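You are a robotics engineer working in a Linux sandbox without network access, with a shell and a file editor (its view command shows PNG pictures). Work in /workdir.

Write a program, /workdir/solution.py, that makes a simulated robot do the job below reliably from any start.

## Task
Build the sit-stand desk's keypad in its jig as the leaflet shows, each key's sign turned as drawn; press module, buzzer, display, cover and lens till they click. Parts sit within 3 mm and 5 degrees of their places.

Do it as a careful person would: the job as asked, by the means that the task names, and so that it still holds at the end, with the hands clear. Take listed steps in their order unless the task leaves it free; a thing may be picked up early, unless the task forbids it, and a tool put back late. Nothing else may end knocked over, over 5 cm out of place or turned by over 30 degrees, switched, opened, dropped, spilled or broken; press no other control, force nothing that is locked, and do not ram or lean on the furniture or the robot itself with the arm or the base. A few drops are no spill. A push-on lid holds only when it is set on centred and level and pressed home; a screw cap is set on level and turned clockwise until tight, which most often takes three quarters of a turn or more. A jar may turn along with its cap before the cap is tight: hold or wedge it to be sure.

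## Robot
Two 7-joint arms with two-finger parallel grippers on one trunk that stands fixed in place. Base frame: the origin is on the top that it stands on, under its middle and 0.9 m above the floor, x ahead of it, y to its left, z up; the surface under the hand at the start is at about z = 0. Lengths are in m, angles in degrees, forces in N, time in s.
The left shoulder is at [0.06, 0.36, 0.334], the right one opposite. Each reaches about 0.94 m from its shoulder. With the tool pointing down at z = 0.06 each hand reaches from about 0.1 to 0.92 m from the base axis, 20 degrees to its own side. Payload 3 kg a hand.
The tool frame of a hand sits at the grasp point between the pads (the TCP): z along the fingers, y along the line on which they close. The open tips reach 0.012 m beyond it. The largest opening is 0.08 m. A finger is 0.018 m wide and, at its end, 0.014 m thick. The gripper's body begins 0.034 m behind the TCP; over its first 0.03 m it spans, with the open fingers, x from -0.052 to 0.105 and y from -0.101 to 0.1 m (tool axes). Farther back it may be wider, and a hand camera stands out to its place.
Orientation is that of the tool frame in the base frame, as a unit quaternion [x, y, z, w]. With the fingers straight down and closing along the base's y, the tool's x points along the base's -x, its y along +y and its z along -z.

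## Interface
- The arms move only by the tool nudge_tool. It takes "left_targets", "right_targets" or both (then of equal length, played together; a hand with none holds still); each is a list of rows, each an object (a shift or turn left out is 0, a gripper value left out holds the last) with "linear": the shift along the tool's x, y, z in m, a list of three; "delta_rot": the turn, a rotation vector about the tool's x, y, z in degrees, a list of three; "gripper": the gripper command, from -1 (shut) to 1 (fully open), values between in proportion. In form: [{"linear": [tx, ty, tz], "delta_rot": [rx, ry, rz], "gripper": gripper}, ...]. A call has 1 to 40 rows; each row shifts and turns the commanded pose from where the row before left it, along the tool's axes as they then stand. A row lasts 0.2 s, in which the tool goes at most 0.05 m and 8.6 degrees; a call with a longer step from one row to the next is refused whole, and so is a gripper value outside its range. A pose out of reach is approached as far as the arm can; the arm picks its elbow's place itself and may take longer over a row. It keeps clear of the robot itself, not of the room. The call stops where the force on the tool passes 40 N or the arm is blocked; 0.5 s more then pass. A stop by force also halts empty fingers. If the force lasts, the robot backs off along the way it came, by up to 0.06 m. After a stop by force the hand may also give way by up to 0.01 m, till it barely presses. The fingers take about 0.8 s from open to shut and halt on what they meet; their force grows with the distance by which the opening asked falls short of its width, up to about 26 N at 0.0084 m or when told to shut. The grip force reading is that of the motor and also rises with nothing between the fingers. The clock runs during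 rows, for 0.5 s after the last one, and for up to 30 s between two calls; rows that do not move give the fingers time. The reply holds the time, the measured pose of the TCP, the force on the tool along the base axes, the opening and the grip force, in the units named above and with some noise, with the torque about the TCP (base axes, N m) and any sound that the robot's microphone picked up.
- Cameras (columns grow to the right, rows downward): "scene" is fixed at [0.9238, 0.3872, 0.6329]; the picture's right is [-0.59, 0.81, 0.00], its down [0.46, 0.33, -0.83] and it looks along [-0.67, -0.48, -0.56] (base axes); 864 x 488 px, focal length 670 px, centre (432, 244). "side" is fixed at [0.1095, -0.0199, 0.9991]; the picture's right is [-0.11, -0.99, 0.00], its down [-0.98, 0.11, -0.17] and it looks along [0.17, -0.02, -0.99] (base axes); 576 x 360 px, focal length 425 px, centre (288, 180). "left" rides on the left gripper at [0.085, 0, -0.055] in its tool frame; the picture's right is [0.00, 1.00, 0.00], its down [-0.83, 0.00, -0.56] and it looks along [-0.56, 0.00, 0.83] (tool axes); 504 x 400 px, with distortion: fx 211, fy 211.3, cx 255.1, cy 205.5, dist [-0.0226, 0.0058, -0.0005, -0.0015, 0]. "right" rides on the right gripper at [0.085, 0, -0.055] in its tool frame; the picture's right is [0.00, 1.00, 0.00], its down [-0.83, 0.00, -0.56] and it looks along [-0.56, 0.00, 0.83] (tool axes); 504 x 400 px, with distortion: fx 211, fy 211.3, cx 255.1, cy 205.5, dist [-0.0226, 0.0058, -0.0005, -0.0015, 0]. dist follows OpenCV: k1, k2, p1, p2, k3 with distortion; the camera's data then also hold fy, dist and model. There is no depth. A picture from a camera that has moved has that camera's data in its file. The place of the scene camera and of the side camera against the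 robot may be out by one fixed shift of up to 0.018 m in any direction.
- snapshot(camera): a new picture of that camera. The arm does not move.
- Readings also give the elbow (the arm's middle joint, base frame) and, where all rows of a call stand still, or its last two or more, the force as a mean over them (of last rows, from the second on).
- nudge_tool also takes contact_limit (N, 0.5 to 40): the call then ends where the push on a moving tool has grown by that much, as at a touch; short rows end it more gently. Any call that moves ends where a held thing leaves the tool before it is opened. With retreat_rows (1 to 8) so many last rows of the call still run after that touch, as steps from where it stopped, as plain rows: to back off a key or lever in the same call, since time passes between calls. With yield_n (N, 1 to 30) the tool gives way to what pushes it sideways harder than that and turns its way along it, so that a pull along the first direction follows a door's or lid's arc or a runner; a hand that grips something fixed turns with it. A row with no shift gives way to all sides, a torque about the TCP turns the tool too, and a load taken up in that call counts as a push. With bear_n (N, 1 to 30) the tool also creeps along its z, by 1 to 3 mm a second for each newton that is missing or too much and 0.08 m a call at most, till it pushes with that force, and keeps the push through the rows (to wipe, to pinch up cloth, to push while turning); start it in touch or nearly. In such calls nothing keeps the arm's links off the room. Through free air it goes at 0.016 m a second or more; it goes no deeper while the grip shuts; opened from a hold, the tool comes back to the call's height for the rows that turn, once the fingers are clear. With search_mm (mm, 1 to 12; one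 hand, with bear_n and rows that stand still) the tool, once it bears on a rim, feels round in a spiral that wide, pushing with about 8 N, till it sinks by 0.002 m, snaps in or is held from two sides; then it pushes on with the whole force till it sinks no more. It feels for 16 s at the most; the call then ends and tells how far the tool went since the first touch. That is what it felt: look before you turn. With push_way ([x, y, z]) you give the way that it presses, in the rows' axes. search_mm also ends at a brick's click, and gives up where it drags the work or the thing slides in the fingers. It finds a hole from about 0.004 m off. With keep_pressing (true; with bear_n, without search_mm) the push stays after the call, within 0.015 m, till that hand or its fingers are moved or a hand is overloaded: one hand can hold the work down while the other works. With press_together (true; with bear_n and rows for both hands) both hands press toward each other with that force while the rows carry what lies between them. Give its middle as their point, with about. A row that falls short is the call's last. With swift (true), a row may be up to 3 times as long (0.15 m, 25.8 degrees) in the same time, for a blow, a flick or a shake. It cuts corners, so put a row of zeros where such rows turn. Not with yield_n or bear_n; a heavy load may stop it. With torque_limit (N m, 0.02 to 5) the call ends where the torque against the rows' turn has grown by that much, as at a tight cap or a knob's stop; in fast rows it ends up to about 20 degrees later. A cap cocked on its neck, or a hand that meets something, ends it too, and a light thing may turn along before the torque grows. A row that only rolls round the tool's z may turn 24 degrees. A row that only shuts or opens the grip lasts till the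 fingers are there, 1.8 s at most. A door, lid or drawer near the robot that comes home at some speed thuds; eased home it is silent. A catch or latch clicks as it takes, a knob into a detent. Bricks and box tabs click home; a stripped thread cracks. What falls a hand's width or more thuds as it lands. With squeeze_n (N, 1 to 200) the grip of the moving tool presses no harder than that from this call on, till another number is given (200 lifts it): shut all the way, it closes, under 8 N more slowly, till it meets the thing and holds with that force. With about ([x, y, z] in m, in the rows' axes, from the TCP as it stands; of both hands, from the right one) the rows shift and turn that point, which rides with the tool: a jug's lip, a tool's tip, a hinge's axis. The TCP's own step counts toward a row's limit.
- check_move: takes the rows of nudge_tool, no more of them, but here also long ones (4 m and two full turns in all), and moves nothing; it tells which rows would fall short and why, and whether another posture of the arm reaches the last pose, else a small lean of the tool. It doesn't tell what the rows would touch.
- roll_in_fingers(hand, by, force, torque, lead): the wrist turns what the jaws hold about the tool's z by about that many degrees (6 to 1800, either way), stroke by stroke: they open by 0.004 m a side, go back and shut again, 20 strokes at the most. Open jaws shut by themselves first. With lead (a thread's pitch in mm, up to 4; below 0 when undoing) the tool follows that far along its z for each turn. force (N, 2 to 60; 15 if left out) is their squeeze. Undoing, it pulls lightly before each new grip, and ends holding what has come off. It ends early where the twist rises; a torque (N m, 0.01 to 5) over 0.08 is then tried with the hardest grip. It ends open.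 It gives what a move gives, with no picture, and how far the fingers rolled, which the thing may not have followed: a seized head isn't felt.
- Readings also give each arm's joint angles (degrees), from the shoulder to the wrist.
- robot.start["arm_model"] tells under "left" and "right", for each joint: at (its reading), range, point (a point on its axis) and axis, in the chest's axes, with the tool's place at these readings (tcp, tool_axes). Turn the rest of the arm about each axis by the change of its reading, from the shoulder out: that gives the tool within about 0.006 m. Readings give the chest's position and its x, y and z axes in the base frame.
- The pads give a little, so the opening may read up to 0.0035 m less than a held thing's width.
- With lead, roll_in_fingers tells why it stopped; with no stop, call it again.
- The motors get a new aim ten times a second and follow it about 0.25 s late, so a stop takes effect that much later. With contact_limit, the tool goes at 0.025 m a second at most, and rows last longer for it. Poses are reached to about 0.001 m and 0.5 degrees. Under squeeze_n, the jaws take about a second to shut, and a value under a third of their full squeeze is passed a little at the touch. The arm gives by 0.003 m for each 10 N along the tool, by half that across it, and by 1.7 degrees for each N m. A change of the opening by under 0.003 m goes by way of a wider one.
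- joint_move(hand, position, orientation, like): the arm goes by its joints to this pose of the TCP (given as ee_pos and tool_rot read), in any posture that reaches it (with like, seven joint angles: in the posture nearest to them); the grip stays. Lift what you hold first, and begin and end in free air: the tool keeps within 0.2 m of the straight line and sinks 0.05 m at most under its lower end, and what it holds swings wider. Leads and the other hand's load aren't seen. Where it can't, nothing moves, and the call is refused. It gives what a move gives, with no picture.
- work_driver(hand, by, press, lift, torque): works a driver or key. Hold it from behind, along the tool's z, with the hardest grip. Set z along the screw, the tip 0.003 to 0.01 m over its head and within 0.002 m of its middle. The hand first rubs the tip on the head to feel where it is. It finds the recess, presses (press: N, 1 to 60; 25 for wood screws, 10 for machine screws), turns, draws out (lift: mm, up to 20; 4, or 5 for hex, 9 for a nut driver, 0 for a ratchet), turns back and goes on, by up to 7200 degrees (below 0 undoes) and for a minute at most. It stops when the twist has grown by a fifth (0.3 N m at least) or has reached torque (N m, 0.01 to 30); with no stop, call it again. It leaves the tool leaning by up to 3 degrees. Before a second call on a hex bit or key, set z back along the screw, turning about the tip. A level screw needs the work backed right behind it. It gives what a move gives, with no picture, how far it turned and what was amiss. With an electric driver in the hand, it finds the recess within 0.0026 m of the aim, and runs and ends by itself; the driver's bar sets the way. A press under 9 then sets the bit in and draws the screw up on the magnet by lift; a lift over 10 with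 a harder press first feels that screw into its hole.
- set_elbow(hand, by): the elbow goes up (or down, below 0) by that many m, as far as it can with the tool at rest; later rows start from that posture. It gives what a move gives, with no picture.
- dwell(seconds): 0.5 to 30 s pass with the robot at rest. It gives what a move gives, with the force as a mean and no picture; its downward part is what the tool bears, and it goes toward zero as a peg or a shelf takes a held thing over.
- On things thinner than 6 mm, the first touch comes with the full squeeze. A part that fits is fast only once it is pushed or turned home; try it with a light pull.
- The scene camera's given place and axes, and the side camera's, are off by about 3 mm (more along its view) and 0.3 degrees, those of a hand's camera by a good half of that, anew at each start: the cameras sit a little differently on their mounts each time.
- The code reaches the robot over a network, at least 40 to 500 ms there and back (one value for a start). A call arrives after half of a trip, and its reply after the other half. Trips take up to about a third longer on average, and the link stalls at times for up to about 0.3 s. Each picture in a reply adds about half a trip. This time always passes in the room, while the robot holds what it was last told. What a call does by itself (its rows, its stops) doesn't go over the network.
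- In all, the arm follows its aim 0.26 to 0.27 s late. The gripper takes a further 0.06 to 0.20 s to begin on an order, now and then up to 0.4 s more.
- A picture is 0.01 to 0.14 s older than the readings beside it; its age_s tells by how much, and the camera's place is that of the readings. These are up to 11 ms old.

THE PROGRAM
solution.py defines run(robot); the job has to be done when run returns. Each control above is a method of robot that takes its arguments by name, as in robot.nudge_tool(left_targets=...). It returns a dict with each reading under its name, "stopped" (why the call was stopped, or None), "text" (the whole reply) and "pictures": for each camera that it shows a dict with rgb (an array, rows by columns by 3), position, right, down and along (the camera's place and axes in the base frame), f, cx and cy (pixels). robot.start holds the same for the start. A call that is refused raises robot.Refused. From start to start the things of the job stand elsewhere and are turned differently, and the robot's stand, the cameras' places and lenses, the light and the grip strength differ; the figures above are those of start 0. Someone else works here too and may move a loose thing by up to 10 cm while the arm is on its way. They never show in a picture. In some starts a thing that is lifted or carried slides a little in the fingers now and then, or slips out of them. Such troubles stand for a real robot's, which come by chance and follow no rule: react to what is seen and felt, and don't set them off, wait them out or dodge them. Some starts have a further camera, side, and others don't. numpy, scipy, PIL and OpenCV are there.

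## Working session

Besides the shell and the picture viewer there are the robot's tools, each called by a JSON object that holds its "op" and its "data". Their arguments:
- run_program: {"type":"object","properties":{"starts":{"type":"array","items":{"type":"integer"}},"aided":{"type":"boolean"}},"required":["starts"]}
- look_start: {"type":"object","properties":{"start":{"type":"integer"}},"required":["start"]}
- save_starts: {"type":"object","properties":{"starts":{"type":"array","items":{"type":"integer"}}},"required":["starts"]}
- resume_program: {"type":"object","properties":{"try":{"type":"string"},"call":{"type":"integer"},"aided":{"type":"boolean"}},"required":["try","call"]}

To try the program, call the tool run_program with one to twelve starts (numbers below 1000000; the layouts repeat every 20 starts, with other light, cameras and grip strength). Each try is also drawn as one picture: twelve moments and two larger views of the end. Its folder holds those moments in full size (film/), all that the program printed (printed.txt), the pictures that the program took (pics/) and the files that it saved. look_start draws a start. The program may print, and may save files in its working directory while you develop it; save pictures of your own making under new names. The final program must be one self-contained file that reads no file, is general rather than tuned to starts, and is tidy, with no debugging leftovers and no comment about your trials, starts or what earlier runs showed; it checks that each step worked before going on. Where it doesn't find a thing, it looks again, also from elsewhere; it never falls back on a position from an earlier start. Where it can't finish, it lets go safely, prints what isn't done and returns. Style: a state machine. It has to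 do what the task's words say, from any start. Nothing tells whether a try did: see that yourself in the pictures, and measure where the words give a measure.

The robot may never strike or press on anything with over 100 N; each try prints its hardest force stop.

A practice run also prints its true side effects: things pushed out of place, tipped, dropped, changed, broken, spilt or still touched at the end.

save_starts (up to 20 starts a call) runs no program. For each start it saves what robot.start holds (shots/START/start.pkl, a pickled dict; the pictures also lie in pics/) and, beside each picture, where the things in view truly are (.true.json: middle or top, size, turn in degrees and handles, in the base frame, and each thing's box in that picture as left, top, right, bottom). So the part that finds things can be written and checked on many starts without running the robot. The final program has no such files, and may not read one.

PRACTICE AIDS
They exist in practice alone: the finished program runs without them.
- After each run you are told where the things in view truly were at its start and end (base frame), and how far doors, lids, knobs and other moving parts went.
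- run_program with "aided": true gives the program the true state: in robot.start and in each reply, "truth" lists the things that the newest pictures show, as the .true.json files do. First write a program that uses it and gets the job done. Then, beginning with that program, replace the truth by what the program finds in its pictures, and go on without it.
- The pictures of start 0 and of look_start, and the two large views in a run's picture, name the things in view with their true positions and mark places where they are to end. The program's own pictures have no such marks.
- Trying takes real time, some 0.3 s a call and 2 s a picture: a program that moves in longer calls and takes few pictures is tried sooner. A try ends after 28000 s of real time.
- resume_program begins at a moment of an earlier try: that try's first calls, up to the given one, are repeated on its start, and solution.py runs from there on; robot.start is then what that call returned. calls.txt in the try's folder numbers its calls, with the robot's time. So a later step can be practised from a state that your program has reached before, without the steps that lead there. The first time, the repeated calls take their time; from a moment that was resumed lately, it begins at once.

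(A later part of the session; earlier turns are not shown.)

{"op": "run_program", "data": {"starts": [110,130,150,170,53,73,93,113,62,82,96,116], "aided": true}}

```text
start 110: the program ran to its end; ended at 1635 s after 1195 calls; force stops 0; side effects: none; picture: runs/037_start110/film.png
truly, at the start (base frame, m): circuit board middle [0.38, 0.235, 0.019], turned -90.0 degrees; key dome middle [0.434, 0.077, 0.005], turned 59.0 degrees; key dome middle [0.358, 0.379, 0.013], turned -106.0 degrees; key dome middle [0.27, 0.033, 0.013], turned -2.0 degrees; key dome middle [0.326, 0.267, 0.013], turned -58.0 degrees; key frame middle [0.29, 0.135, 0.013], turned -90.0 degrees; arrow keycap middle [0.225, -0.174, 0.016], turned 89.0 degrees; arrow keycap middle [0.273, -0.265, 0.008], turned 151.0 degrees; sit keycap middle [0.212, -0.22, 0.013], turned 99.0 degrees; stand keycap middle [0.264, -0.085, 0.016], turned -15.0 degrees; radio module middle [0.182, 0.342, 0.013], turned 139.0 degrees; buzzer middle [0.157, 0.397, 0.013], turned 131.0 degrees; height display middle [0.167, 0.246, 0.013], turned 105.0 degrees; keypad cover middle [0.388, -0.169, 0.015], turned -75.0 degrees; display lens middle [0.29, -0.162, 0.019], turned -90.0 degrees; spray bottle trigger middle [0.617, 0.383, 0.225], turned to -0.0 degrees (shut 0.0, open 20.0)
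truly, at the end (base frame, m): circuit board middle [0.201, 0.1, 0.017], turned -90.0 degrees; key dome middle [0.2, 0.02, 0.021], turned -33.0 degrees; key dome middle [0.2, 0.054, 0.021], turned 148.0 degrees; key dome middle [0.201, 0.122, 0.021], turned -25.0 degrees; key dome middle [0.2, 0.088, 0.021], turned -43.0 degrees; key frame middle [0.2, 0.071, 0.021], turned -91.0 degrees; arrow keycap middle [0.2, 0.088, 0.03], turned 89.0 degrees; arrow keycap middle [0.201, 0.122, 0.03], turned -91.0 degrees; sit keycap middle [0.2, 0.054, 0.03], turned -91.0 degrees; stand keycap middle [0.199, 0.02, 0.03], turned -91.0 degrees; radio module middle [0.187, 0.189, 0.021], turned 90.0 degrees; buzzer middle [0.187, 0.157, 0.021], turned 42.0 degrees; height display middle [0.211, 0.168, 0.021], turned 90.0 degrees; keypad cover middle [0.2, 0.1, 0.023], turned -91.0 degrees; display lens middle [0.212, 0.168, 0.031], turned -91.0 degrees; blue microfibre cloth middle [0.559, -0.4, 0.009]
truly, parts that move: spray bottle trigger turns from 0 (shut) to 20 (open) degrees: -0 at the start, -0 to -0 on the way, -0 at the end
key dome: the fingers did not close on it
The keypad is built.

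start 130: the program ran to its end; ended at 1141 s after 962 calls; force stops 0; side effects: none; picture: runs/037_start130/film.png
truly, at the start (base frame, m): circuit board middle [0.38, 0.235, 0.019], turned -90.0 degrees; key dome middle [0.434, 0.077, 0.005], turned 58.0 degrees; key dome middle [0.358, 0.379, 0.013], turned -107.0 degrees; key dome middle [0.27, 0.033, 0.013], turned -2.0 degrees; key dome middle [0.326, 0.267, 0.013], turned -58.0 degrees; key frame middle [0.29, 0.135, 0.013], turned -90.0 degrees; arrow keycap middle [0.225, -0.174, 0.016], turned 89.0 degrees; arrow keycap middle [0.273, -0.265, 0.008], turned 151.0 degrees; sit keycap middle [0.212, -0.22, 0.013], turned 99.0 degrees; stand keycap middle [0.264, -0.085, 0.016], turned -16.0 degrees; radio module middle [0.182, 0.342, 0.013], turned 139.0 degrees; buzzer middle [0.157, 0.397, 0.013], turned 131.0 degrees; height display middle [0.167, 0.246, 0.013], turned 105.0 degrees; keypad cover middle [0.388, -0.169, 0.015], turned -75.0 degrees; display lens middle [0.29, -0.162, 0.019], turned -90.0 degrees; spray bottle trigger middle [0.617, 0.383, 0.225], turned to -0.0 degrees (shut 0.0, open 20.0)
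truly, at the end (base frame, m): circuit board middle [0.2, 0.099, 0.017], turned -90.0 degrees; key dome middle [0.2, 0.019, 0.021], turned -32.0 degrees; key dome middle [0.2, 0.053, 0.021], turned 148.0 degrees; key dome middle [0.2, 0.121, 0.021], turned -77.0 degrees; key dome middle [0.2, 0.087, 0.021], turned -58.0 degrees; key frame middle [0.201, 0.07, 0.021], turned -90.0 degrees; arrow keycap middle [0.201, 0.087, 0.03], turned 90.0 degrees; arrow keycap middle [0.201, 0.121, 0.03], turned -90.0 degrees; sit keycap middle [0.201, 0.053, 0.03], turned -90.0 degrees; stand keycap middle [0.201, 0.019, 0.03], turned -90.0 degrees; radio module middle [0.186, 0.188, 0.021], turned 90.0 degrees; buzzer middle [0.186, 0.156, 0.021], turned 40.0 degrees; height display middle [0.21, 0.167, 0.021], turned 90.0 degrees; keypad cover middle [0.201, 0.1, 0.023], turned -90.0 degrees; display lens middle [0.211, 0.167, 0.031], turned -90.0 degrees; blue microfibre cloth middle [0.559, -0.4, 0.009]
truly, parts that move: spray bottle trigger turns from 0 (shut) to 20 (open) degrees: -0 at the start, -0 to -0 on the way, -0 at the end
The keypad is built.

start 150: the program ran to its end; ended at 1450 s after 1233 calls; force stops 0; side effects: none; picture: runs/037_start150/film.png
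truly, at the start (base frame, m): circuit board middle [0.38, 0.235, 0.019], turned -90.0 degrees; key dome middle [0.434, 0.077, 0.005], turned 59.0 degrees; key dome middle [0.358, 0.379, 0.013], turned -106.0 degrees; key dome middle [0.27, 0.033, 0.013], turned -2.0 degrees; key dome middle [0.326, 0.267, 0.013], turned -58.0 degrees; key frame middle [0.29, 0.135, 0.013], turned -90.0 degrees; arrow keycap middle [0.225, -0.174, 0.016], turned 89.0 degrees; arrow keycap middle [0.273, -0.265, 0.008], turned 151.0 degrees; sit keycap middle [0.212, -0.22, 0.013], turned 99.0 degrees; stand keycap middle [0.264, -0.085, 0.016], turned -15.0 degrees; radio module middle [0.182, 0.342, 0.013], turned 139.0 degrees; buzzer middle [0.157, 0.397, 0.013], turned 131.0 degrees; height display middle [0.167, 0.246, 0.013], turned 105.0 degrees; keypad cover middle [0.388, -0.169, 0.015], turned -75.0 degrees; display lens middle [0.29, -0.162, 0.019], turned -90.0 degrees; spray bottle trigger middle [0.617, 0.383, 0.225], turned to -0.0 degrees (shut 0.0, open 20.0)
truly, at the end (base frame, m): circuit board middle [0.2, 0.1, 0.017], turned -90.0 degrees; key dome middle [0.201, 0.021, 0.021], turned -33.0 degrees; key dome middle [0.201, 0.055, 0.021], turned 33.0 degrees; key dome middle [0.2, 0.122, 0.021], turned -77.0 degrees; key dome middle [0.2, 0.088, 0.021], turned -43.0 degrees; key frame middle [0.2, 0.072, 0.021], turned -90.0 degrees; arrow keycap middle [0.2, 0.089, 0.03], turned 90.0 degrees; arrow keycap middle [0.2, 0.123, 0.03], turned -91.0 degrees; sit keycap middle [0.2, 0.055, 0.03], turned -91.0 degrees; stand keycap middle [0.2, 0.021, 0.03], turned -91.0 degrees; radio module middle [0.186, 0.19, 0.021], turned 90.0 degrees; buzzer middle [0.186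, 0.158, 0.021], turned 41.0 degrees; height display middle [0.211, 0.168, 0.021], turned -90.0 degrees; keypad cover middle [0.2, 0.101, 0.023], turned -90.0 degrees; display lens middle [0.211, 0.168, 0.031], turned -90.0 degrees; blue microfibre cloth middle [0.559, -0.4, 0.009]
truly, parts that move: spray bottle trigger turns from 0 (shut) to 20 (open) degrees: -0 at the start, -0 to -0 on the way, -0 at the end
display: stopped in row 10 (right hand): the held thing left the tool; the commanded pose is now the measured 
display: it has slid in the fingers
key dome: stopped in row 12 (left hand): the held thing left the tool; the commanded pose is now the measured 
key dome: stopped in row 9 (left hand): the held thing left the tool; the commanded pose is now the measured o
arrow key: stopped in row 8 (left hand): the held thing left the tool; the commanded pose is now the measured 
arrow key: the fingers did not close on it
The keypad is built.

start 170: the program ran to its end; ended at 1145 s after 1018 calls; force stops 0; side effects: none; picture: runs/037_start170/film.png
truly, at the start (base frame, m): circuit board middle [0.38, 0.235, 0.019], turned -90.0 degrees; key dome middle [0.434, 0.077, 0.005], turned 58.0 degrees; key dome middle [0.358, 0.379, 0.013], turned -107.0 degrees; key dome middle [0.27, 0.033, 0.013], turned -2.0 degrees; key dome middle [0.326, 0.267, 0.013], turned -58.0 degrees; key frame middle [0.29, 0.135, 0.013], turned -90.0 degrees; arrow keycap middle [0.225, -0.174, 0.016], turned 89.0 degrees; arrow keycap middle [0.273, -0.265, 0.008], turned 151.0 degrees; sit keycap middle [0.212, -0.22, 0.013], turned 99.0 degrees; stand keycap middle [0.264, -0.085, 0.016], turned -16.0 degrees; radio module middle [0.182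, 0.342, 0.013], turned 139.0 degrees; buzzer middle [0.157, 0.397, 0.013], turned 131.0 degrees; height display middle [0.167, 0.246, 0.013], turned 105.0 degrees; keypad cover middle [0.388, -0.169, 0.015], turned -75.0 degrees; display lens middle [0.29, -0.162, 0.019], turned -90.0 degrees; spray bottle trigger middle [0.617, 0.383, 0.225], turned to -0.0 degrees (shut 0.0, open 20.0)
truly, at the end (base frame, m): circuit board middle [0.201, 0.1, 0.017], turned -90.0 degrees; key frame middle [0.201, 0.071, 0.021], turned -90.0 degrees; arrow keycap middle [0.2, 0.088, 0.03], turned 90.0 degrees; arrow keycap middle [0.201, 0.122, 0.03], turned -90.0 degrees; sit keycap middle [0.2, 0.054, 0.03], turned -90.0 degrees; stand keycap middle [0.201, 0.02, 0.03], turned -90.0 degrees; radio module middle [0.187, 0.189, 0.021], turned -91.0 degrees; buzzer middle [0.187, 0.157, 0.021], turned 41.0 degrees; height display middle [0.211, 0.168, 0.021], turned 90.0 degrees; keypad cover middle [0.201, 0.1, 0.023], turned -90.0 degrees; display lens middle [0.21, 0.168, 0.031], turned -90.0 degrees; blue microfibre cloth middle [0.559, -0.4, 0.009]
truly, parts that move: spray bottle trigger turns from 0 (shut) to 20 (open) degrees: -0 at the start, -0 to -0 on the way, -0 at the end
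The keypad is built.

start 53: the program ran to its end; ended at 1796 s after 1146 calls; force stops 0; side effects: none; picture: runs/037_start53/film.png
truly, at the start (base frame, m): circuit board middle [0.38, 0.285, 0.019], turned -90.0 degrees; key dome middle [0.122, 0.063, 0.005], turned -59.0 degrees; key dome middle [0.17, 0.444, 0.013], turned 48.0 degrees; key dome middle [0.12, 0.113, 0.005], turned -105.0 degrees; key dome middle [0.182, 0.351, 0.013], turned -90.0 degrees; key frame middle [0.29, 0.185, 0.013], turned -90.0 degrees; arrow keycap middle [0.375, 0.156, 0.016], turned -84.0 degrees; arrow keycap middle [0.244, -0.129, 0.016], turned 54.0 degrees; sit keycap middle [0.206, 0.004, 0.016], turned 116.0 degrees; stand keycap middle [0.191, -0.096, 0.016], turned -15.0 degrees; radio module middle [0.156, 0.299, 0.013], turned -146.0 degrees; buzzer middle [0.225, 0.354, 0.013], turned -75.0 degrees; height display middle [0.301, 0.453, 0.013], turned 128.0 degrees; keypad cover middle [0.38, 0.015, 0.015], turned -90.0 degrees; display lens middle [0.29, -0.112, 0.019], turned -90.0 degrees; keypad leaflet middle [0.583, 0.145, 0.133], turned -101.0 degrees
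truly, at the end (base frame, m): circuit board middle [0.2, 0.15, 0.017], turned -90.0 degrees; key dome middle [0.2, 0.103, 0.021], turned 4.0 degrees; key dome middle [0.201, 0.172, 0.021], turned -87.0 degrees; key dome middle [0.201, 0.069, 0.021], turned -63.0 degrees; key dome middle [0.2, 0.137, 0.021], turned -2.0 degrees; key frame middle [0.2, 0.121, 0.021], turned -90.0 degrees; arrow keycap middle [0.2, 0.172, 0.03], turned -90.0 degrees; arrow keycap middle [0.2, 0.138, 0.03], turned 90.0 degrees; sit keycap middle [0.2, 0.103, 0.03], turned -90.0 degrees; stand keycap middle [0.2, 0.069, 0.03], turned -90.0 degrees; radio module middle [0.186, 0.239, 0.021], turned -90.0 degrees; height display middle [0.21, 0.218, 0.021], turned 90.0 degrees; keypad cover middle [0.2, 0.15, 0.023], turned -90.0 degrees; display lens middle [0.21, 0.218, 0.031], turned -90.0 degrees; blue microfibre cloth middle [0.559, -0.35, 0.009]
truly, parts that move: spray bottle trigger turns from 0 (shut) to 20 (open) degrees: -0 at the start, -0 to -0 on the way, -0 at the end
The keypad is built.

start 73: the program ran to its end; ended at 1545 s after 1102 calls; force stops 0; side effects: none; picture: runs/037_start73/film.png
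truly, at the start (base frame, m): circuit board middle [0.38, 0.285, 0.019], turned -90.0 degrees; key dome middle [0.122, 0.063, 0.005], turned -59.0 degrees; key dome middle [0.17, 0.444, 0.013], turned 48.0 degrees; key dome middle [0.12, 0.113, 0.005], turned -105.0 degrees; key dome middle [0.182, 0.351, 0.013], turned -90.0 degrees; key frame middle [0.29, 0.185, 0.013], turned -90.0 degrees; arrow keycap middle [0.375, 0.156, 0.016], turned -84.0 degrees; arrow keycap middle [0.244, -0.129, 0.016], turned 54.0 degrees; sit keycap middle [0.206, 0.004, 0.016], turned 116.0 degrees; stand keycap middle [0.191, -0.096, 0.016], turned -15.0 degrees; radio module middle [0.156, 0.299, 0.013], turned -146.0 degrees; buzzer middle [0.225, 0.354, 0.013], turned -75.0 degrees; height display middle [0.301, 0.453, 0.013], turned 128.0 degrees; keypad cover middle [0.38, 0.015, 0.015], turned -90.0 degrees; display lens middle [0.29, -0.112, 0.019], turned -90.0 degrees; keypad leaflet middle [0.583, 0.145, 0.133], turned -101.0 degrees
truly, at the end (base frame, m): circuit board middle [0.2, 0.15, 0.017], turned -90.0 degrees; key dome middle [0.2, 0.104, 0.021], turned 169.0 degrees; key dome middle [0.2, 0.07, 0.021], turned -164.0 degrees; key dome middle [0.2, 0.138, 0.021], turned -147.0 degrees; key dome middle [0.2, 0.172, 0.021], turned -165.0 degrees; key frame middle [0.2, 0.121, 0.021], turned -89.0 degrees; arrow keycap middle [0.2, 0.172, 0.03], turned -89.0 degrees; arrow keycap middle [0.2, 0.139, 0.03], turned 90.0 degrees; sit keycap middle [0.2, 0.105, 0.03], turned -90.0 degrees; stand keycap middle [0.2, 0.071, 0.03], turned -90.0 degrees; radio module middle [0.184, 0.239, 0.021], turned -89.0 degrees; buzzer middle [0.185, 0.207, 0.021], turned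 -122.0 degrees; height display middle [0.209, 0.218, 0.021], turned 90.0 degrees; keypad cover middle [0.2, 0.15, 0.023], turned -90.0 degrees; display lens middle [0.21, 0.218, 0.031], turned -90.0 degrees; blue microfibre cloth middle [0.559, -0.35, 0.009]
truly, parts that move: spray bottle trigger turns from 0 (shut) to 20 (open) degrees: -0 at the start, -0 to -0 on the way, -0 at the end
The keypad is built.

start 93: the program ran to its end; ended at 1237 s after 719 calls; force stops 0; side effects: none; picture: runs/037_start93/film.png
truly, at the start (base frame, m): circuit board middle [0.38, 0.285, 0.019], turned -90.0 degrees; key dome middle [0.122, 0.063, 0.005], turned -59.0 degrees; key dome middle [0.17, 0.444, 0.013], turned 48.0 degrees; key dome middle [0.12, 0.113, 0.005], turned -105.0 degrees; key dome middle [0.182, 0.351, 0.013], turned -90.0 degrees; key frame middle [0.29, 0.185, 0.013], turned -90.0 degrees; arrow keycap middle [0.375, 0.156, 0.016], turned -84.0 degrees; arrow keycap middle [0.244, -0.129, 0.016], turned 54.0 degrees; sit keycap middle [0.206, 0.004, 0.016], turned 116.0 degrees; stand keycap middle [0.191, -0.096, 0.016], turned -15.0 degrees; radio module middle [0.156, 0.299, 0.013], turned -146.0 degrees; buzzer middle [0.225, 0.354, 0.013], turned -75.0 degrees; height display middle [0.301, 0.453, 0.013], turned 128.0 degrees; keypad cover middle [0.38, 0.015, 0.015], turned -90.0 degrees; display lens middle [0.29, -0.112, 0.019], turned -90.0 degrees; spray bottle trigger middle [0.613, 0.467, 0.225], turned to -0.0 degrees (shut 0.0, open 20.0)
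truly, at the end (base frame, m): circuit board middle [0.2, 0.151, 0.017], turned -90.0 degrees; key dome middle [0.098, -0.008, 0.005], turned 136.0 degrees; key dome middle [0.2, 0.173, 0.021], turned -57.0 degrees; key dome middle [0.2, 0.105, 0.021], turned -8.0 degrees; key dome middle [0.2, 0.139, 0.021], turned -165.0 degrees; key frame middle [0.29, 0.185, 0.013], turned -90.0 degrees; arrow keycap middle [0.375, 0.156, 0.016], turned -84.0 degrees; arrow keycap middle [0.244, -0.129, 0.016], turned 54.0 degrees; sit keycap middle [0.206, 0.004, 0.016], turned 116.0 degrees; stand keycap middle [0.191, -0.096, 0.016], turned -15.0 degrees; radio module middle [0.186, 0.24, 0.021], turned -90.0 degrees; buzzer middle [0.186, 0.208, 0.021], turned -121.0 degrees; height display middle [0.21, 0.219, 0.021], turned 90.0 degrees; keypad cover middle [0.38, 0.015, 0.015], turned -90.0 degrees; display lens middle [0.29, -0.112, 0.019], turned -90.0 degrees; blue microfibre cloth middle [0.559, -0.35, 0.009]
truly, parts that move: spray bottle trigger turns from 0 (shut) to 20 (open) degrees: -0 at the start, -0 to -0 on the way, -0 at the end
key dome: there is no way to take it
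key dome: the fingers did not close on it
key dome: there is no way to take it
key dome: there is no way to take it
key dome: there is no way to take it
key dome: there is no way to take it
Not done: key dome, key frame, arrow key, arrow key, sit key, stand key, cover, lens

start 113: the program ran to its end; ended at 1567 s after 1154 calls; force stops 0; side effects: none; picture: runs/037_start113/film.png
truly, at the start (base frame, m): circuit board middle [0.38, 0.285, 0.019], turned -90.0 degrees; key dome middle [0.122, 0.063, 0.005], turned -59.0 degrees; key dome middle [0.17, 0.444, 0.013], turned 48.0 degrees; key dome middle [0.12, 0.113, 0.005], turned -105.0 degrees; key dome middle [0.182, 0.351, 0.013], turned -90.0 degrees; key frame middle [0.29, 0.185, 0.013], turned -90.0 degrees; arrow keycap middle [0.375, 0.156, 0.016], turned -84.0 degrees; arrow keycap middle [0.244, -0.129, 0.016], turned 54.0 degrees; sit keycap middle [0.206, 0.004, 0.016], turned 116.0 degrees; stand keycap middle [0.191, -0.096, 0.016], turned -15.0 degrees; radio module middle [0.156, 0.299, 0.013], turned -146.0 degrees; buzzer middle [0.225, 0.354, 0.013], turned -75.0 degrees; height display middle [0.301, 0.453, 0.013], turned 128.0 degrees; keypad cover middle [0.38, 0.015, 0.015], turned -90.0 degrees; display lens middle [0.29, -0.112, 0.019], turned -90.0 degrees; spray bottle trigger middle [0.613, 0.467, 0.225], turned to -0.0 degrees (shut 0.0, open 20.0)
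truly, at the end (base frame, m): circuit board middle [0.201, 0.15, 0.017], turned -90.0 degrees; key dome middle [0.201, 0.138, 0.021], turned -164.0 degrees; key frame middle [0.2, 0.121, 0.021], turned -90.0 degrees; arrow keycap middle [0.2, 0.172, 0.03], turned -91.0 degrees; arrow keycap middle [0.2, 0.138, 0.03], turned 90.0 degrees; sit keycap middle [0.2, 0.104, 0.03], turned -90.0 degrees; stand keycap middle [0.2, 0.069, 0.03], turned -90.0 degrees; radio module middle [0.187, 0.239, 0.021], turned 89.0 degrees; buzzer middle [0.187, 0.207, 0.021], turned -120.0 degrees; height display middle [0.211, 0.218, 0.021], turned 89.0 degrees; keypad cover middle [0.2, 0.15, 0.023], turned -90.0 degrees; display lens middle [0.21, 0.218, 0.031], turned -90.0 degrees; blue microfibre cloth middle [0.559, -0.35, 0.009]
truly, parts that move: spray bottle trigger turns from 0 (shut) to 20 (open) degrees: -0 at the start, -0 to -0 on the way, -0 at the end
lens: stopped in row 9 (right hand): the held thing left the tool; the commanded pose is now the measured one
The keypad is built.

start 62: the program ran to its end; ended at 1191 s after 983 calls; force stops 0; side effects: none; picture: runs/037_start62/film.png
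truly, at the start (base frame, m): circuit board middle [0.38, 0.235, 0.019], turned -90.0 degrees; key dome middle [0.333, 0.448, 0.005], turned 134.0 degrees; key dome middle [0.45, 0.312, 0.005], turned -81.0 degrees; key dome middle [0.149, 0.058, 0.013], turned -95.0 degrees; key dome middle [0.224, 0.349, 0.013], turned -51.0 degrees; key frame middle [0.312, 0.146, 0.013], turned -88.0 degrees; arrow keycap middle [0.433, 0.092, 0.014], turned -77.0 degrees; arrow keycap middle [0.203, -0.136, 0.016], turned -179.0 degrees; sit keycap middle [0.244, -0.158, 0.016], turned 94.0 degrees; stand keycap middle [0.302, -0.054, 0.016], turned -180.0 degrees; radio module middle [0.271, 0.401, 0.013], turned 32.0 degrees; buzzer middle [0.292, 0.285, 0.013], turned 61.0 degrees; height display middle [0.313, 0.337, 0.013], turned 129.0 degrees; keypad cover middle [0.376, -0.137, 0.015], turned -82.0 degrees; display lens middle [0.29, -0.162, 0.019], turned -90.0 degrees; spray bottle trigger middle [0.662, 0.408, 0.225], turned to -0.0 degrees (shut 0.0, open 20.0)
truly, at the end (base frame, m): circuit board middle [0.2, 0.1, 0.017], turned -90.0 degrees; key dome middle [0.2, 0.089, 0.021], turned 13.0 degrees; key dome middle [0.2, 0.021, 0.021], turned 27.0 degrees; key dome middle [0.2, 0.122, 0.021], turned 174.0 degrees; key dome middle [0.2, 0.054, 0.021], turned -96.0 degrees; key frame middle [0.2, 0.071, 0.021], turned -90.0 degrees; arrow keycap middle [0.2, 0.088, 0.03], turned 90.0 degrees; arrow keycap middle [0.2, 0.122, 0.03], turned -90.0 degrees; sit keycap middle [0.199, 0.054, 0.03], turned -90.0 degrees; stand keycap middle [0.199, 0.02, 0.03], turned -90.0 degrees; radio module middle [0.186, 0.189, 0.021], turned 90.0 degrees; buzzer middle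 [0.186, 0.157, 0.021], turned 60.0 degrees; height display middle [0.211, 0.168, 0.021], turned -90.0 degrees; keypad cover middle [0.2, 0.1, 0.023], turned -90.0 degrees; display lens middle [0.21, 0.168, 0.031], turned -90.0 degrees; blue microfibre cloth middle [0.559, -0.4, 0.009]
truly, parts that move: spray bottle trigger turns from 0 (shut) to 20 (open) degrees: -0 at the start, -0 to -0 on the way, -0 at the end
key dome: stopped in row 16 (left hand): the held thing left the tool; the commanded pose is now the measured 
arrow key: stopped in row 8 (right hand): the held thing left the tool; the commanded pose is now the measured
sit key: stopped in row 14 (left hand): the held thing left the tool; the commanded pose is now the measured o
The keypad is built.

start 82: the program ran to its end; ended at 995 s after 934 calls; force stops 0; side effects: none; picture: runs/037_start82/film.png
truly, at the start (base frame, m): circuit board middle [0.38, 0.235, 0.019], turned -90.0 degrees; key dome middle [0.333, 0.448, 0.005], turned 134.0 degrees; key dome middle [0.45, 0.312, 0.005], turned -81.0 degrees; key dome middle [0.149, 0.058, 0.013], turned -95.0 degrees; key dome middle [0.224, 0.349, 0.013], turned -51.0 degrees; key frame middle [0.312, 0.146, 0.013], turned -88.0 degrees; arrow keycap middle [0.433, 0.092, 0.014], turned -77.0 degrees; arrow keycap middle [0.203, -0.136, 0.016], turned -179.0 degrees; sit keycap middle [0.244, -0.158, 0.016], turned 94.0 degrees; stand keycap middle [0.302, -0.054, 0.016], turned -180.0 degrees; radio module middle [0.271, 0.401, 0.013], turned 32.0 degrees; buzzer middle [0.292, 0.285, 0.013], turned 61.0 degrees; height display middle [0.313, 0.337, 0.013], turned 129.0 degrees; keypad cover middle [0.376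, -0.137, 0.015], turned -82.0 degrees; display lens middle [0.29, -0.162, 0.019], turned -90.0 degrees; keypad leaflet middle [0.57, 0.054, 0.133], turned -92.0 degrees
truly, at the end (base frame, m): circuit board middle [0.201, 0.101, 0.017], turned -90.0 degrees; key dome middle [0.201, 0.089, 0.021], turned 13.0 degrees; key dome middle [0.201, 0.02, 0.021], turned -147.0 degrees; key dome middle [0.201, 0.122, 0.021], turned 174.0 degrees; key dome middle [0.201, 0.054, 0.021], turned -96.0 degrees; key frame middle [0.201, 0.072, 0.021], turned -90.0 degrees; arrow keycap middle [0.2, 0.089, 0.03], turned 90.0 degrees; arrow keycap middle [0.2, 0.123, 0.03], turned -90.0 degrees; sit keycap middle [0.2, 0.055, 0.03], turned -90.0 degrees; stand keycap middle [0.2, 0.021, 0.03], turned -90.0 degrees; radio module middle [0.186, 0.19, 0.021], turned 90.0 degrees; buzzer middle [0.186, 0.158, 0.021], turned 51.0 degrees; height display middle [0.211, 0.169, 0.021], turned -90.0 degrees; keypad cover middle [0.201, 0.1, 0.023], turned -90.0 degrees; display lens middle [0.211, 0.168, 0.031], turned -91.0 degrees; sponge middle [0.38, 0.56, 0.016]
truly, parts that move: spray bottle trigger turns from 0 (shut) to 20 (open) degrees: -0 at the start, -0 to -0 on the way, -0 at the end
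The keypad is built.

start 96: the program ran to its end; ended at 1183 s after 780 calls; force stops 0; side effects: none; picture: runs/037_start96/film.png
truly, at the start (base frame, m): circuit board middle [0.38, 0.135, 0.019], turned -90.0 degrees; key dome middle [0.312, 0.203, 0.013], turned -121.0 degrees; key dome middle [0.438, 0.029, 0.008], turned -86.0 degrees; key dome middle [0.307, 0.115, 0.013], turned -152.0 degrees; key dome middle [0.203, 0.268, 0.013], turned 81.0 degrees; key frame middle [0.29, -0.048, 0.013], turned 114.0 degrees; arrow keycap middle [0.291, -0.207, 0.016], turned -172.0 degrees; arrow keycap middle [0.304, -0.325, 0.013], turned 30.0 degrees; sit keycap middle [0.332, -0.268, 0.016], turned 74.0 degrees; stand keycap middle [0.247, -0.287, 0.016], turned 11.0 degrees; radio module middle [0.183, 0.172, 0.013], turned -99.0 degrees; buzzer middle [0.164, 0.279, 0.013], turned 177.0 degrees; height display middle [0.311, 0.304, 0.013], turned 172.0 degrees; keypad cover middle [0.38, -0.135, 0.015], turned -90.0 degrees; display lens middle [0.29, -0.262, 0.019], turned -90.0 degrees; spray bottle trigger middle [0.664, 0.302, 0.225], turned to -0.0 degrees (shut 0.0, open 20.0)
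truly, at the end (base frame, m): circuit board middle [0.202, 0.0, 0.017], turned -90.0 degrees; key dome middle [0.202, -0.013, 0.021], turned -120.0 degrees; key dome middle [0.201, -0.081, 0.021], turned 140.0 degrees; key dome middle [0.202, 0.022, 0.021], turned 132.0 degrees; key dome middle [0.202, -0.046, 0.021], turned 66.0 degrees; key frame middle [0.201, -0.029, 0.021], turned 90.0 degrees; arrow keycap middle [0.202, 0.022, 0.03], turned -90.0 degrees; arrow keycap middle [0.201, -0.012, 0.03], turned 90.0 degrees; sit keycap middle [0.201, -0.046, 0.03], turned -90.0 degrees; stand keycap middle [0.201, -0.08, 0.03], turned -90.0 degrees; radio module middle [0.188, 0.089, 0.021], turned -90.0 degrees; buzzer middle [0.187, 0.057, 0.021], turned 115.0 degrees; height display middle [0.212, 0.068, 0.021], turned -90.0 degrees; keypad cover middle [0.201, 0.0, 0.023], turned -90.0 degrees; display lens middle [0.211, 0.068, 0.031], turned -90.0 degrees; sponge middle [0.38, 0.46, 0.016]
truly, parts that move: spray bottle trigger turns from 0 (shut) to 20 (open) degrees: -0 at the start, -0 to -0 on the way, -0 at the end
circuit board: it is not home
circuit board: there is no way to take it
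The keypad is built.

start 116: the program ran to its end; ended at 1106 s after 852 calls; force stops 0; side effects: none; picture: runs/037_start116/film.png
truly, at the start (base frame, m): circuit board middle [0.38, 0.135, 0.019], turned -90.0 degrees; key dome middle [0.312, 0.203, 0.013], turned -121.0 degrees; key dome middle [0.438, 0.029, 0.008], turned -86.0 degrees; key dome middle [0.307, 0.115, 0.013], turned -153.0 degrees; key dome middle [0.203, 0.268, 0.013], turned 81.0 degrees; key frame middle [0.29, -0.048, 0.013], turned 114.0 degrees; arrow keycap middle [0.291, -0.207, 0.016], turned -172.0 degrees; arrow keycap middle [0.304, -0.325, 0.013], turned 30.0 degrees; sit keycap middle [0.332, -0.268, 0.016], turned 74.0 degrees; stand keycap middle [0.247, -0.287, 0.016], turned 11.0 degrees; radio module middle [0.183, 0.172, 0.013], turned -99.0 degrees; buzzer middle [0.164, 0.279, 0.013], turned 176.0 degrees; height display middle [0.311, 0.304, 0.013], turned 172.0 degrees; keypad cover middle [0.38, -0.135, 0.015], turned -90.0 degrees; display lens middle [0.29, -0.262, 0.019], turned -90.0 degrees; spray bottle trigger middle [0.664, 0.302, 0.225], turned to -0.0 degrees (shut 0.0, open 20.0)
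truly, at the end (base frame, m): circuit board middle [0.2, 0.0, 0.017], turned -90.0 degrees; key dome middle [0.199, -0.012, 0.021], turned -122.0 degrees; key dome middle [0.199, -0.081, 0.021], turned 107.0 degrees; key dome middle [0.2, 0.022, 0.021], turned 131.0 degrees; key dome middle [0.199, -0.046, 0.021], turned 65.0 degrees; key frame middle [0.2, -0.029, 0.021], turned 90.0 degrees; arrow keycap middle [0.2, 0.022, 0.03], turned -90.0 degrees; arrow keycap middle [0.2, -0.012, 0.03], turned 90.0 degrees; sit keycap middle [0.199, -0.046, 0.03], turned -90.0 degrees; stand keycap middle [0.199, -0.08, 0.03], turned -90.0 degrees; radio module middle [0.186, 0.089, 0.021], turned -91.0 degrees; buzzer middle [0.186, 0.057, 0.021], turned 115.0 degrees; height display middle [0.21, 0.068, 0.021], turned -90.0 degrees; keypad cover middle [0.2, 0.0, 0.023], turned -91.0 degrees; display lens middle [0.21, 0.067, 0.031], turned -91.0 degrees; sponge middle [0.38, 0.46, 0.016]
truly, parts that move: spray bottle trigger turns from 0 (shut) to 20 (open) degrees: -0 at the start, -0 to -0 on the way, -0 at the end
sit key: the fingers did not close on it
The keypad is built.
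```

```bash
cd /workdir; python3 dev/summ.py 037 | sed 's/, survey 0.*The keypad is built.\]/ BUILT/'
```

```text
== 037_start110 real s 1418 cpu s 139 calls 1195
  survey 161, board/r 72, module/r 117 [L42 INSPE3 LAY_D1], buzzer/r 141 c7 [L87 INSPE2 LAY_D1 SEARC1], display/r 84 [L137 INSPE2 LAY_D1], dome/r 97 c6 [L179 INSPE3 RECOV1 SEARC1 L194:the fingers did not close on it], dome/r 43 c8, dome/l 60, dome/l 44, frame/l 49, arrow/l 152 c32 [L343 INSPE3 LAY_D1 SEARC1], arrow/l 317 w1 [L421 INSPE3 LAY_D2 SEARC4], sit/l 91 w1 [L490 INSPE2 LAY_D1], stand/l 71 w1 [L532  unw], cover/r 60, lens/r 66 c8 [L594 PRESS1] BUILT
== 037_start113 real s 1544 cpu s 184 calls 1154
  survey 128, board/r 78, module/r 166 c6 [L46 INSPE3 LAY_D1], buzzer/r 88 c10 [L95 INSPE2 LAY_D1 unw], display/r 98 [L147 INSPE2 LAY_D1], dome/r 109 c7 [L186 INSPE2 LAY_D1], dome/r 118 [L231 INSPE2 LAY_D1 unw], dome/r 177 [L281 INSPE4 LAY_D3 SEARC3], dome/r 213 [L359 INSPE6 LAY_D3 SEARC4], frame/r 49, arrow/r 44 w1, arrow/r 39, sit/r 49, stand/r 51 w1, cover/r 52, lens/r 96 [L625 INSPE3 CARRY2 RECOV1 SEARC1 PRESS1 L640:stopped in row 9 (right hand): the held thing le] BUILT
== 037_start116 real s 1074 cpu s 72 calls 852
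  survey 127, board/r 76 w1, module/r 43, buzzer/r 71 [L69 INSPE2 LAY_D1], display/r 39, dome/r 37, dome/r 44 w1, dome/r 44 w1, dome/r 142 w1 [L210 INSPE3 LAY_D2 SEARC2], frame/r 50, arrow/l 88 w1 [L305 INSPE2 SEARC1], arrow/l 44 w1, sit/l 116 w2 [L364 INSPE3 RECOV1 LAY_D1 L376:the fingers did not close on it], stand/l 59 w12, cover/l 66 [L451  unw], lens/l 53 [L486 PRESS1] BUILT
== 037_start130 real s 1161 cpu s 141 calls 962
  survey 134, board/r 64, module/r 78 [L42 INSPE2 SEARC1], buzzer/r 133 [L75 INSPE2 LAY_D1 SEARC1 unw], display/r 72 w1 [L119 INSPE2 LAY_D1], dome/r 34, dome/r 35, dome/l 50, dome/l 35, frame/l 39, arrow/r 143 w1 c89 [L292 INSPE2 LAY_D1], arrow/l 72 w1 [L422  unw], sit/l 75 w1 [L454 INSPE2 LAY_D1], stand/l 55 [L498  unw], cover/r 67 w1, lens/r 48 c8 [L561 PRESS1] BUILT
== 037_start150 real s 1603 cpu s 272 calls 1233
  survey 115, board/r 61, module/r 88 [L44 INSPE2 LAY_D1], buzzer/r 112 c7 [L87 INSPE2 LAY_D1], display/r 122 c6 [L135 INSPE4 LAY_D2 CARRY3 RECOV1 SEARC1 L170:stopped in row 10 (right hand): the held thing l; L192:it has slid in the fingers], dome/r 31, dome/r 31 c8, dome/l 269 w1 [L277 INSPE7 CARRY3 RECOV2 SEARC2 LAY_D1 L292:stopped in row 12 (left hand): the held thing le; L339:stopped in row 9 (left hand): the held thing lef], dome/l 62, frame/l 42 w1, arrow/r 148 c40 [L426 INSPE4 LAY_D2 RECOV2 SEARC1 L470:stopped in row 8 (left hand): the held thing lef; L489:the fingers did not close on it], arrow/l 132 w1 [L536 SEARC1 INSPE2 LAY_D1], sit/l 68 w1 [L579 INSPE2 LAY_D1], stand/l 69 w12 [L620  unw], cover/r 53, lens/r 38 w1 BUILT
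== 037_start170 real s 1245 cpu s 148 calls 1018
  survey 128, board/r 61, module/r 100 c6 [L44 INSPE3 LAY_D1], buzzer/r 120 c7 [L97 INSPE2 LAY_D1 SEARC1], display/r 63 [L150 INSPE2 LAY_D1], dome/r 31, dome/r 37 w1, dome/l 56 w1, dome/l 59 w2 [L274 PRESS1], frame/l 42 w1, arrow/r 135 w1 c79 [L344 INSPE2 LAY_D1], arrow/l 74 w2 [L464  unw], sit/l 71 w1 [L499 INSPE2 LAY_D1], stand/l 43 w1, cover/r 77 w12, lens/r 41 [L607 PRESS1] BUILT
== 037_start53 real s 1693 cpu s 270 calls 1146
  survey 135, board/r 78, module/r 331 c10 [L48 INSPE5 LAY_D2], buzzer/r 76 c11 [L120 INSPE2 LAY_D1], display/r 97 [L170 INSPE2 LAY_D1], dome/r 110 [L209 INSPE2 LAY_D1], dome/r 108 c6 [L250 INSPE2 LAY_D1], dome/r 244 [L294 INSPE4 LAY_D3 SEARC3 unw], dome/r 243 [L454 INSPE4 LAY_D3 SEARC3 unw], frame/r 56, arrow/r 44 w1, arrow/r 44, sit/r 59 w1, stand/r 54 w1, cover/r 55, lens/r 53 [L943 PRESS1] BUILT
== 037_start62 real s 1126 cpu s 86 calls 983
  survey 142, board/r 66, module/r 37, buzzer/r 35, display/r 36, dome/r 36, dome/l 52, dome/r 88 c12 [L171 INSPE2 LAY_D1], dome/l 188 w1 [L221 INSPE4 LAY_D3 RECOV1 SEARC3 L238:stopped in row 16 (left hand): the held thing le], frame/l 48 w1, arrow/r 94 w1 c20 [L342 INSPE2 LAY_D1], arrow/r 90 [L404 INSPE2 LAY_D1 RECOV1 SEARC1 L419:stopped in row 8 (right hand): the held thing le; unw], sit/l 114 w1 [L449 INSPE2 CARRY2 RECOV1 SEARC1 L466:stopped in row 14 (left hand): the held thing le], stand/l 39, cover/r 61, lens/r 58 w1 c6 [L553 PRESS1] BUILT
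== 037_start73 real s 1610 cpu s 194 calls 1102
  survey 126, board/r 74, module/r 173 [L46 INSPE3 LAY_D1], buzzer/r 54 c15 [L94  unw], display/r 99 [L137 INSPE2 LAY_D1], dome/r 122 [L177 INSPE3 LAY_D1], dome/r 197 w1 [L219 INSPE4 LAY_D3 SEARC3], dome/r 179 [L304 INSPE4 LAY_D3 SEARC3], dome/l 153 [L384 INSPE3 LAY_D2 SEARC2], frame/r 63, arrow/r 43 w1, arrow/r 48 w1, sit/r 63 w2, stand/r 52 w1, cover/r 54, lens/r 37 BUILT
== 037_start82 real s 1014 cpu s 83 calls 934
  survey 124, board/r 63, module/r 40 c7 [L101 INSPE2 SEARC1], buzzer/r 29, display/r 36 w1, dome/r 31, dome/l 49, dome/r 79 c12 [L345 INSPE2 LAY_D1], dome/l 165 [L438 INSPE4 LAY_D3 SEARC3], frame/l 36, arrow/r 74 c20 [L656 INSPE2 LAY_D1], arrow/r 77 w1 [L754 INSPE2 LAY_D1], sit/l 59 w1, stand/l 33, cover/r 50, lens/r 41 [L988 PRESS1] BUILT
== 037_start93 real s 1541 cpu s 540 calls 719
  survey 130, board/r 74, module/r 103 [L46 INSPE2 LAY_D1], buzzer/r 72 c10 [L85 INSPE2 LAY_D1], display/r 98 [L134 INSPE2 LAY_D1], dome/r 109 [L173 INSPE2 LAY_D1], dome/r 105 [L212 INSPE2 LAY_D1], dome/r 325 c6 [L254 INSPE7 SEARC5 LAY_D2 RECOV1 L284:there is no way to take it; unw; L305:the fingers did not close on it], dome/r 182 [L358 SEARC4 L361:there is no way to take it; unw; L368:there is no way to take it; unw; L375:there is no way to take it]
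== 037_start96 real s 1090 cpu s 73 calls 780
  survey 150, board/r 143 w12 [L21 RECOV1 SEARC1 L48:it is not home; L52:there is no way to take it; unw], module/r 50, buzzer/r 83 [L84 INSPE2 LAY_D1], display/r 46, dome/r 45, dome/r 45, dome/r 45, dome/r 107 [L219 INSPE3 LAY_D1 SEARC1], frame/r 59, arrow/l 74 w1, arrow/l 44, sit/l 98 w1 [L345 INSPE2 LAY_D1], stand/l 55 w1, cover/l 83 w1 [L410  unw], lens/l 48 BUILT
```

```bash
cd /workdir; ls; wc -l src/*.py; ls runs | tail -20; cat dev/mk.sh dev/build.sh
```

```text
__pycache__
dev
pics
runs
shots
solution.py
src
src_017
src_018
src_020
src_023
src_024
src_028
src_037
start0
v
   134 src/a_geometry.py
   244 src/b_shapes.py
   217 src/c_vision.py
   197 src/d_search.py
   256 src/e_bench.py
   216 src/f_arm.py
   322 src/g_plan.py
   569 src/h_job.py
  2155 total
033_start53
033_start64
033_start70
033_start73
033_start90
034_start10
035_start10
036_start13
037_start110
037_start113
037_start116
037_start130
037_start150
037_start170
037_start53
037_start62
037_start73
037_start82
037_start93
037_start96
#!/bin/bash
cd /workdir; dev/build.sh src/[a-z]_*.py dev/trace.py dev/recorder.py
#!/bin/bash
# usage: build.sh [files after the library...]
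cd /workdir; cat "$@" > solution.py; python3 -m py_compile solution.py && wc -l solution.py
```

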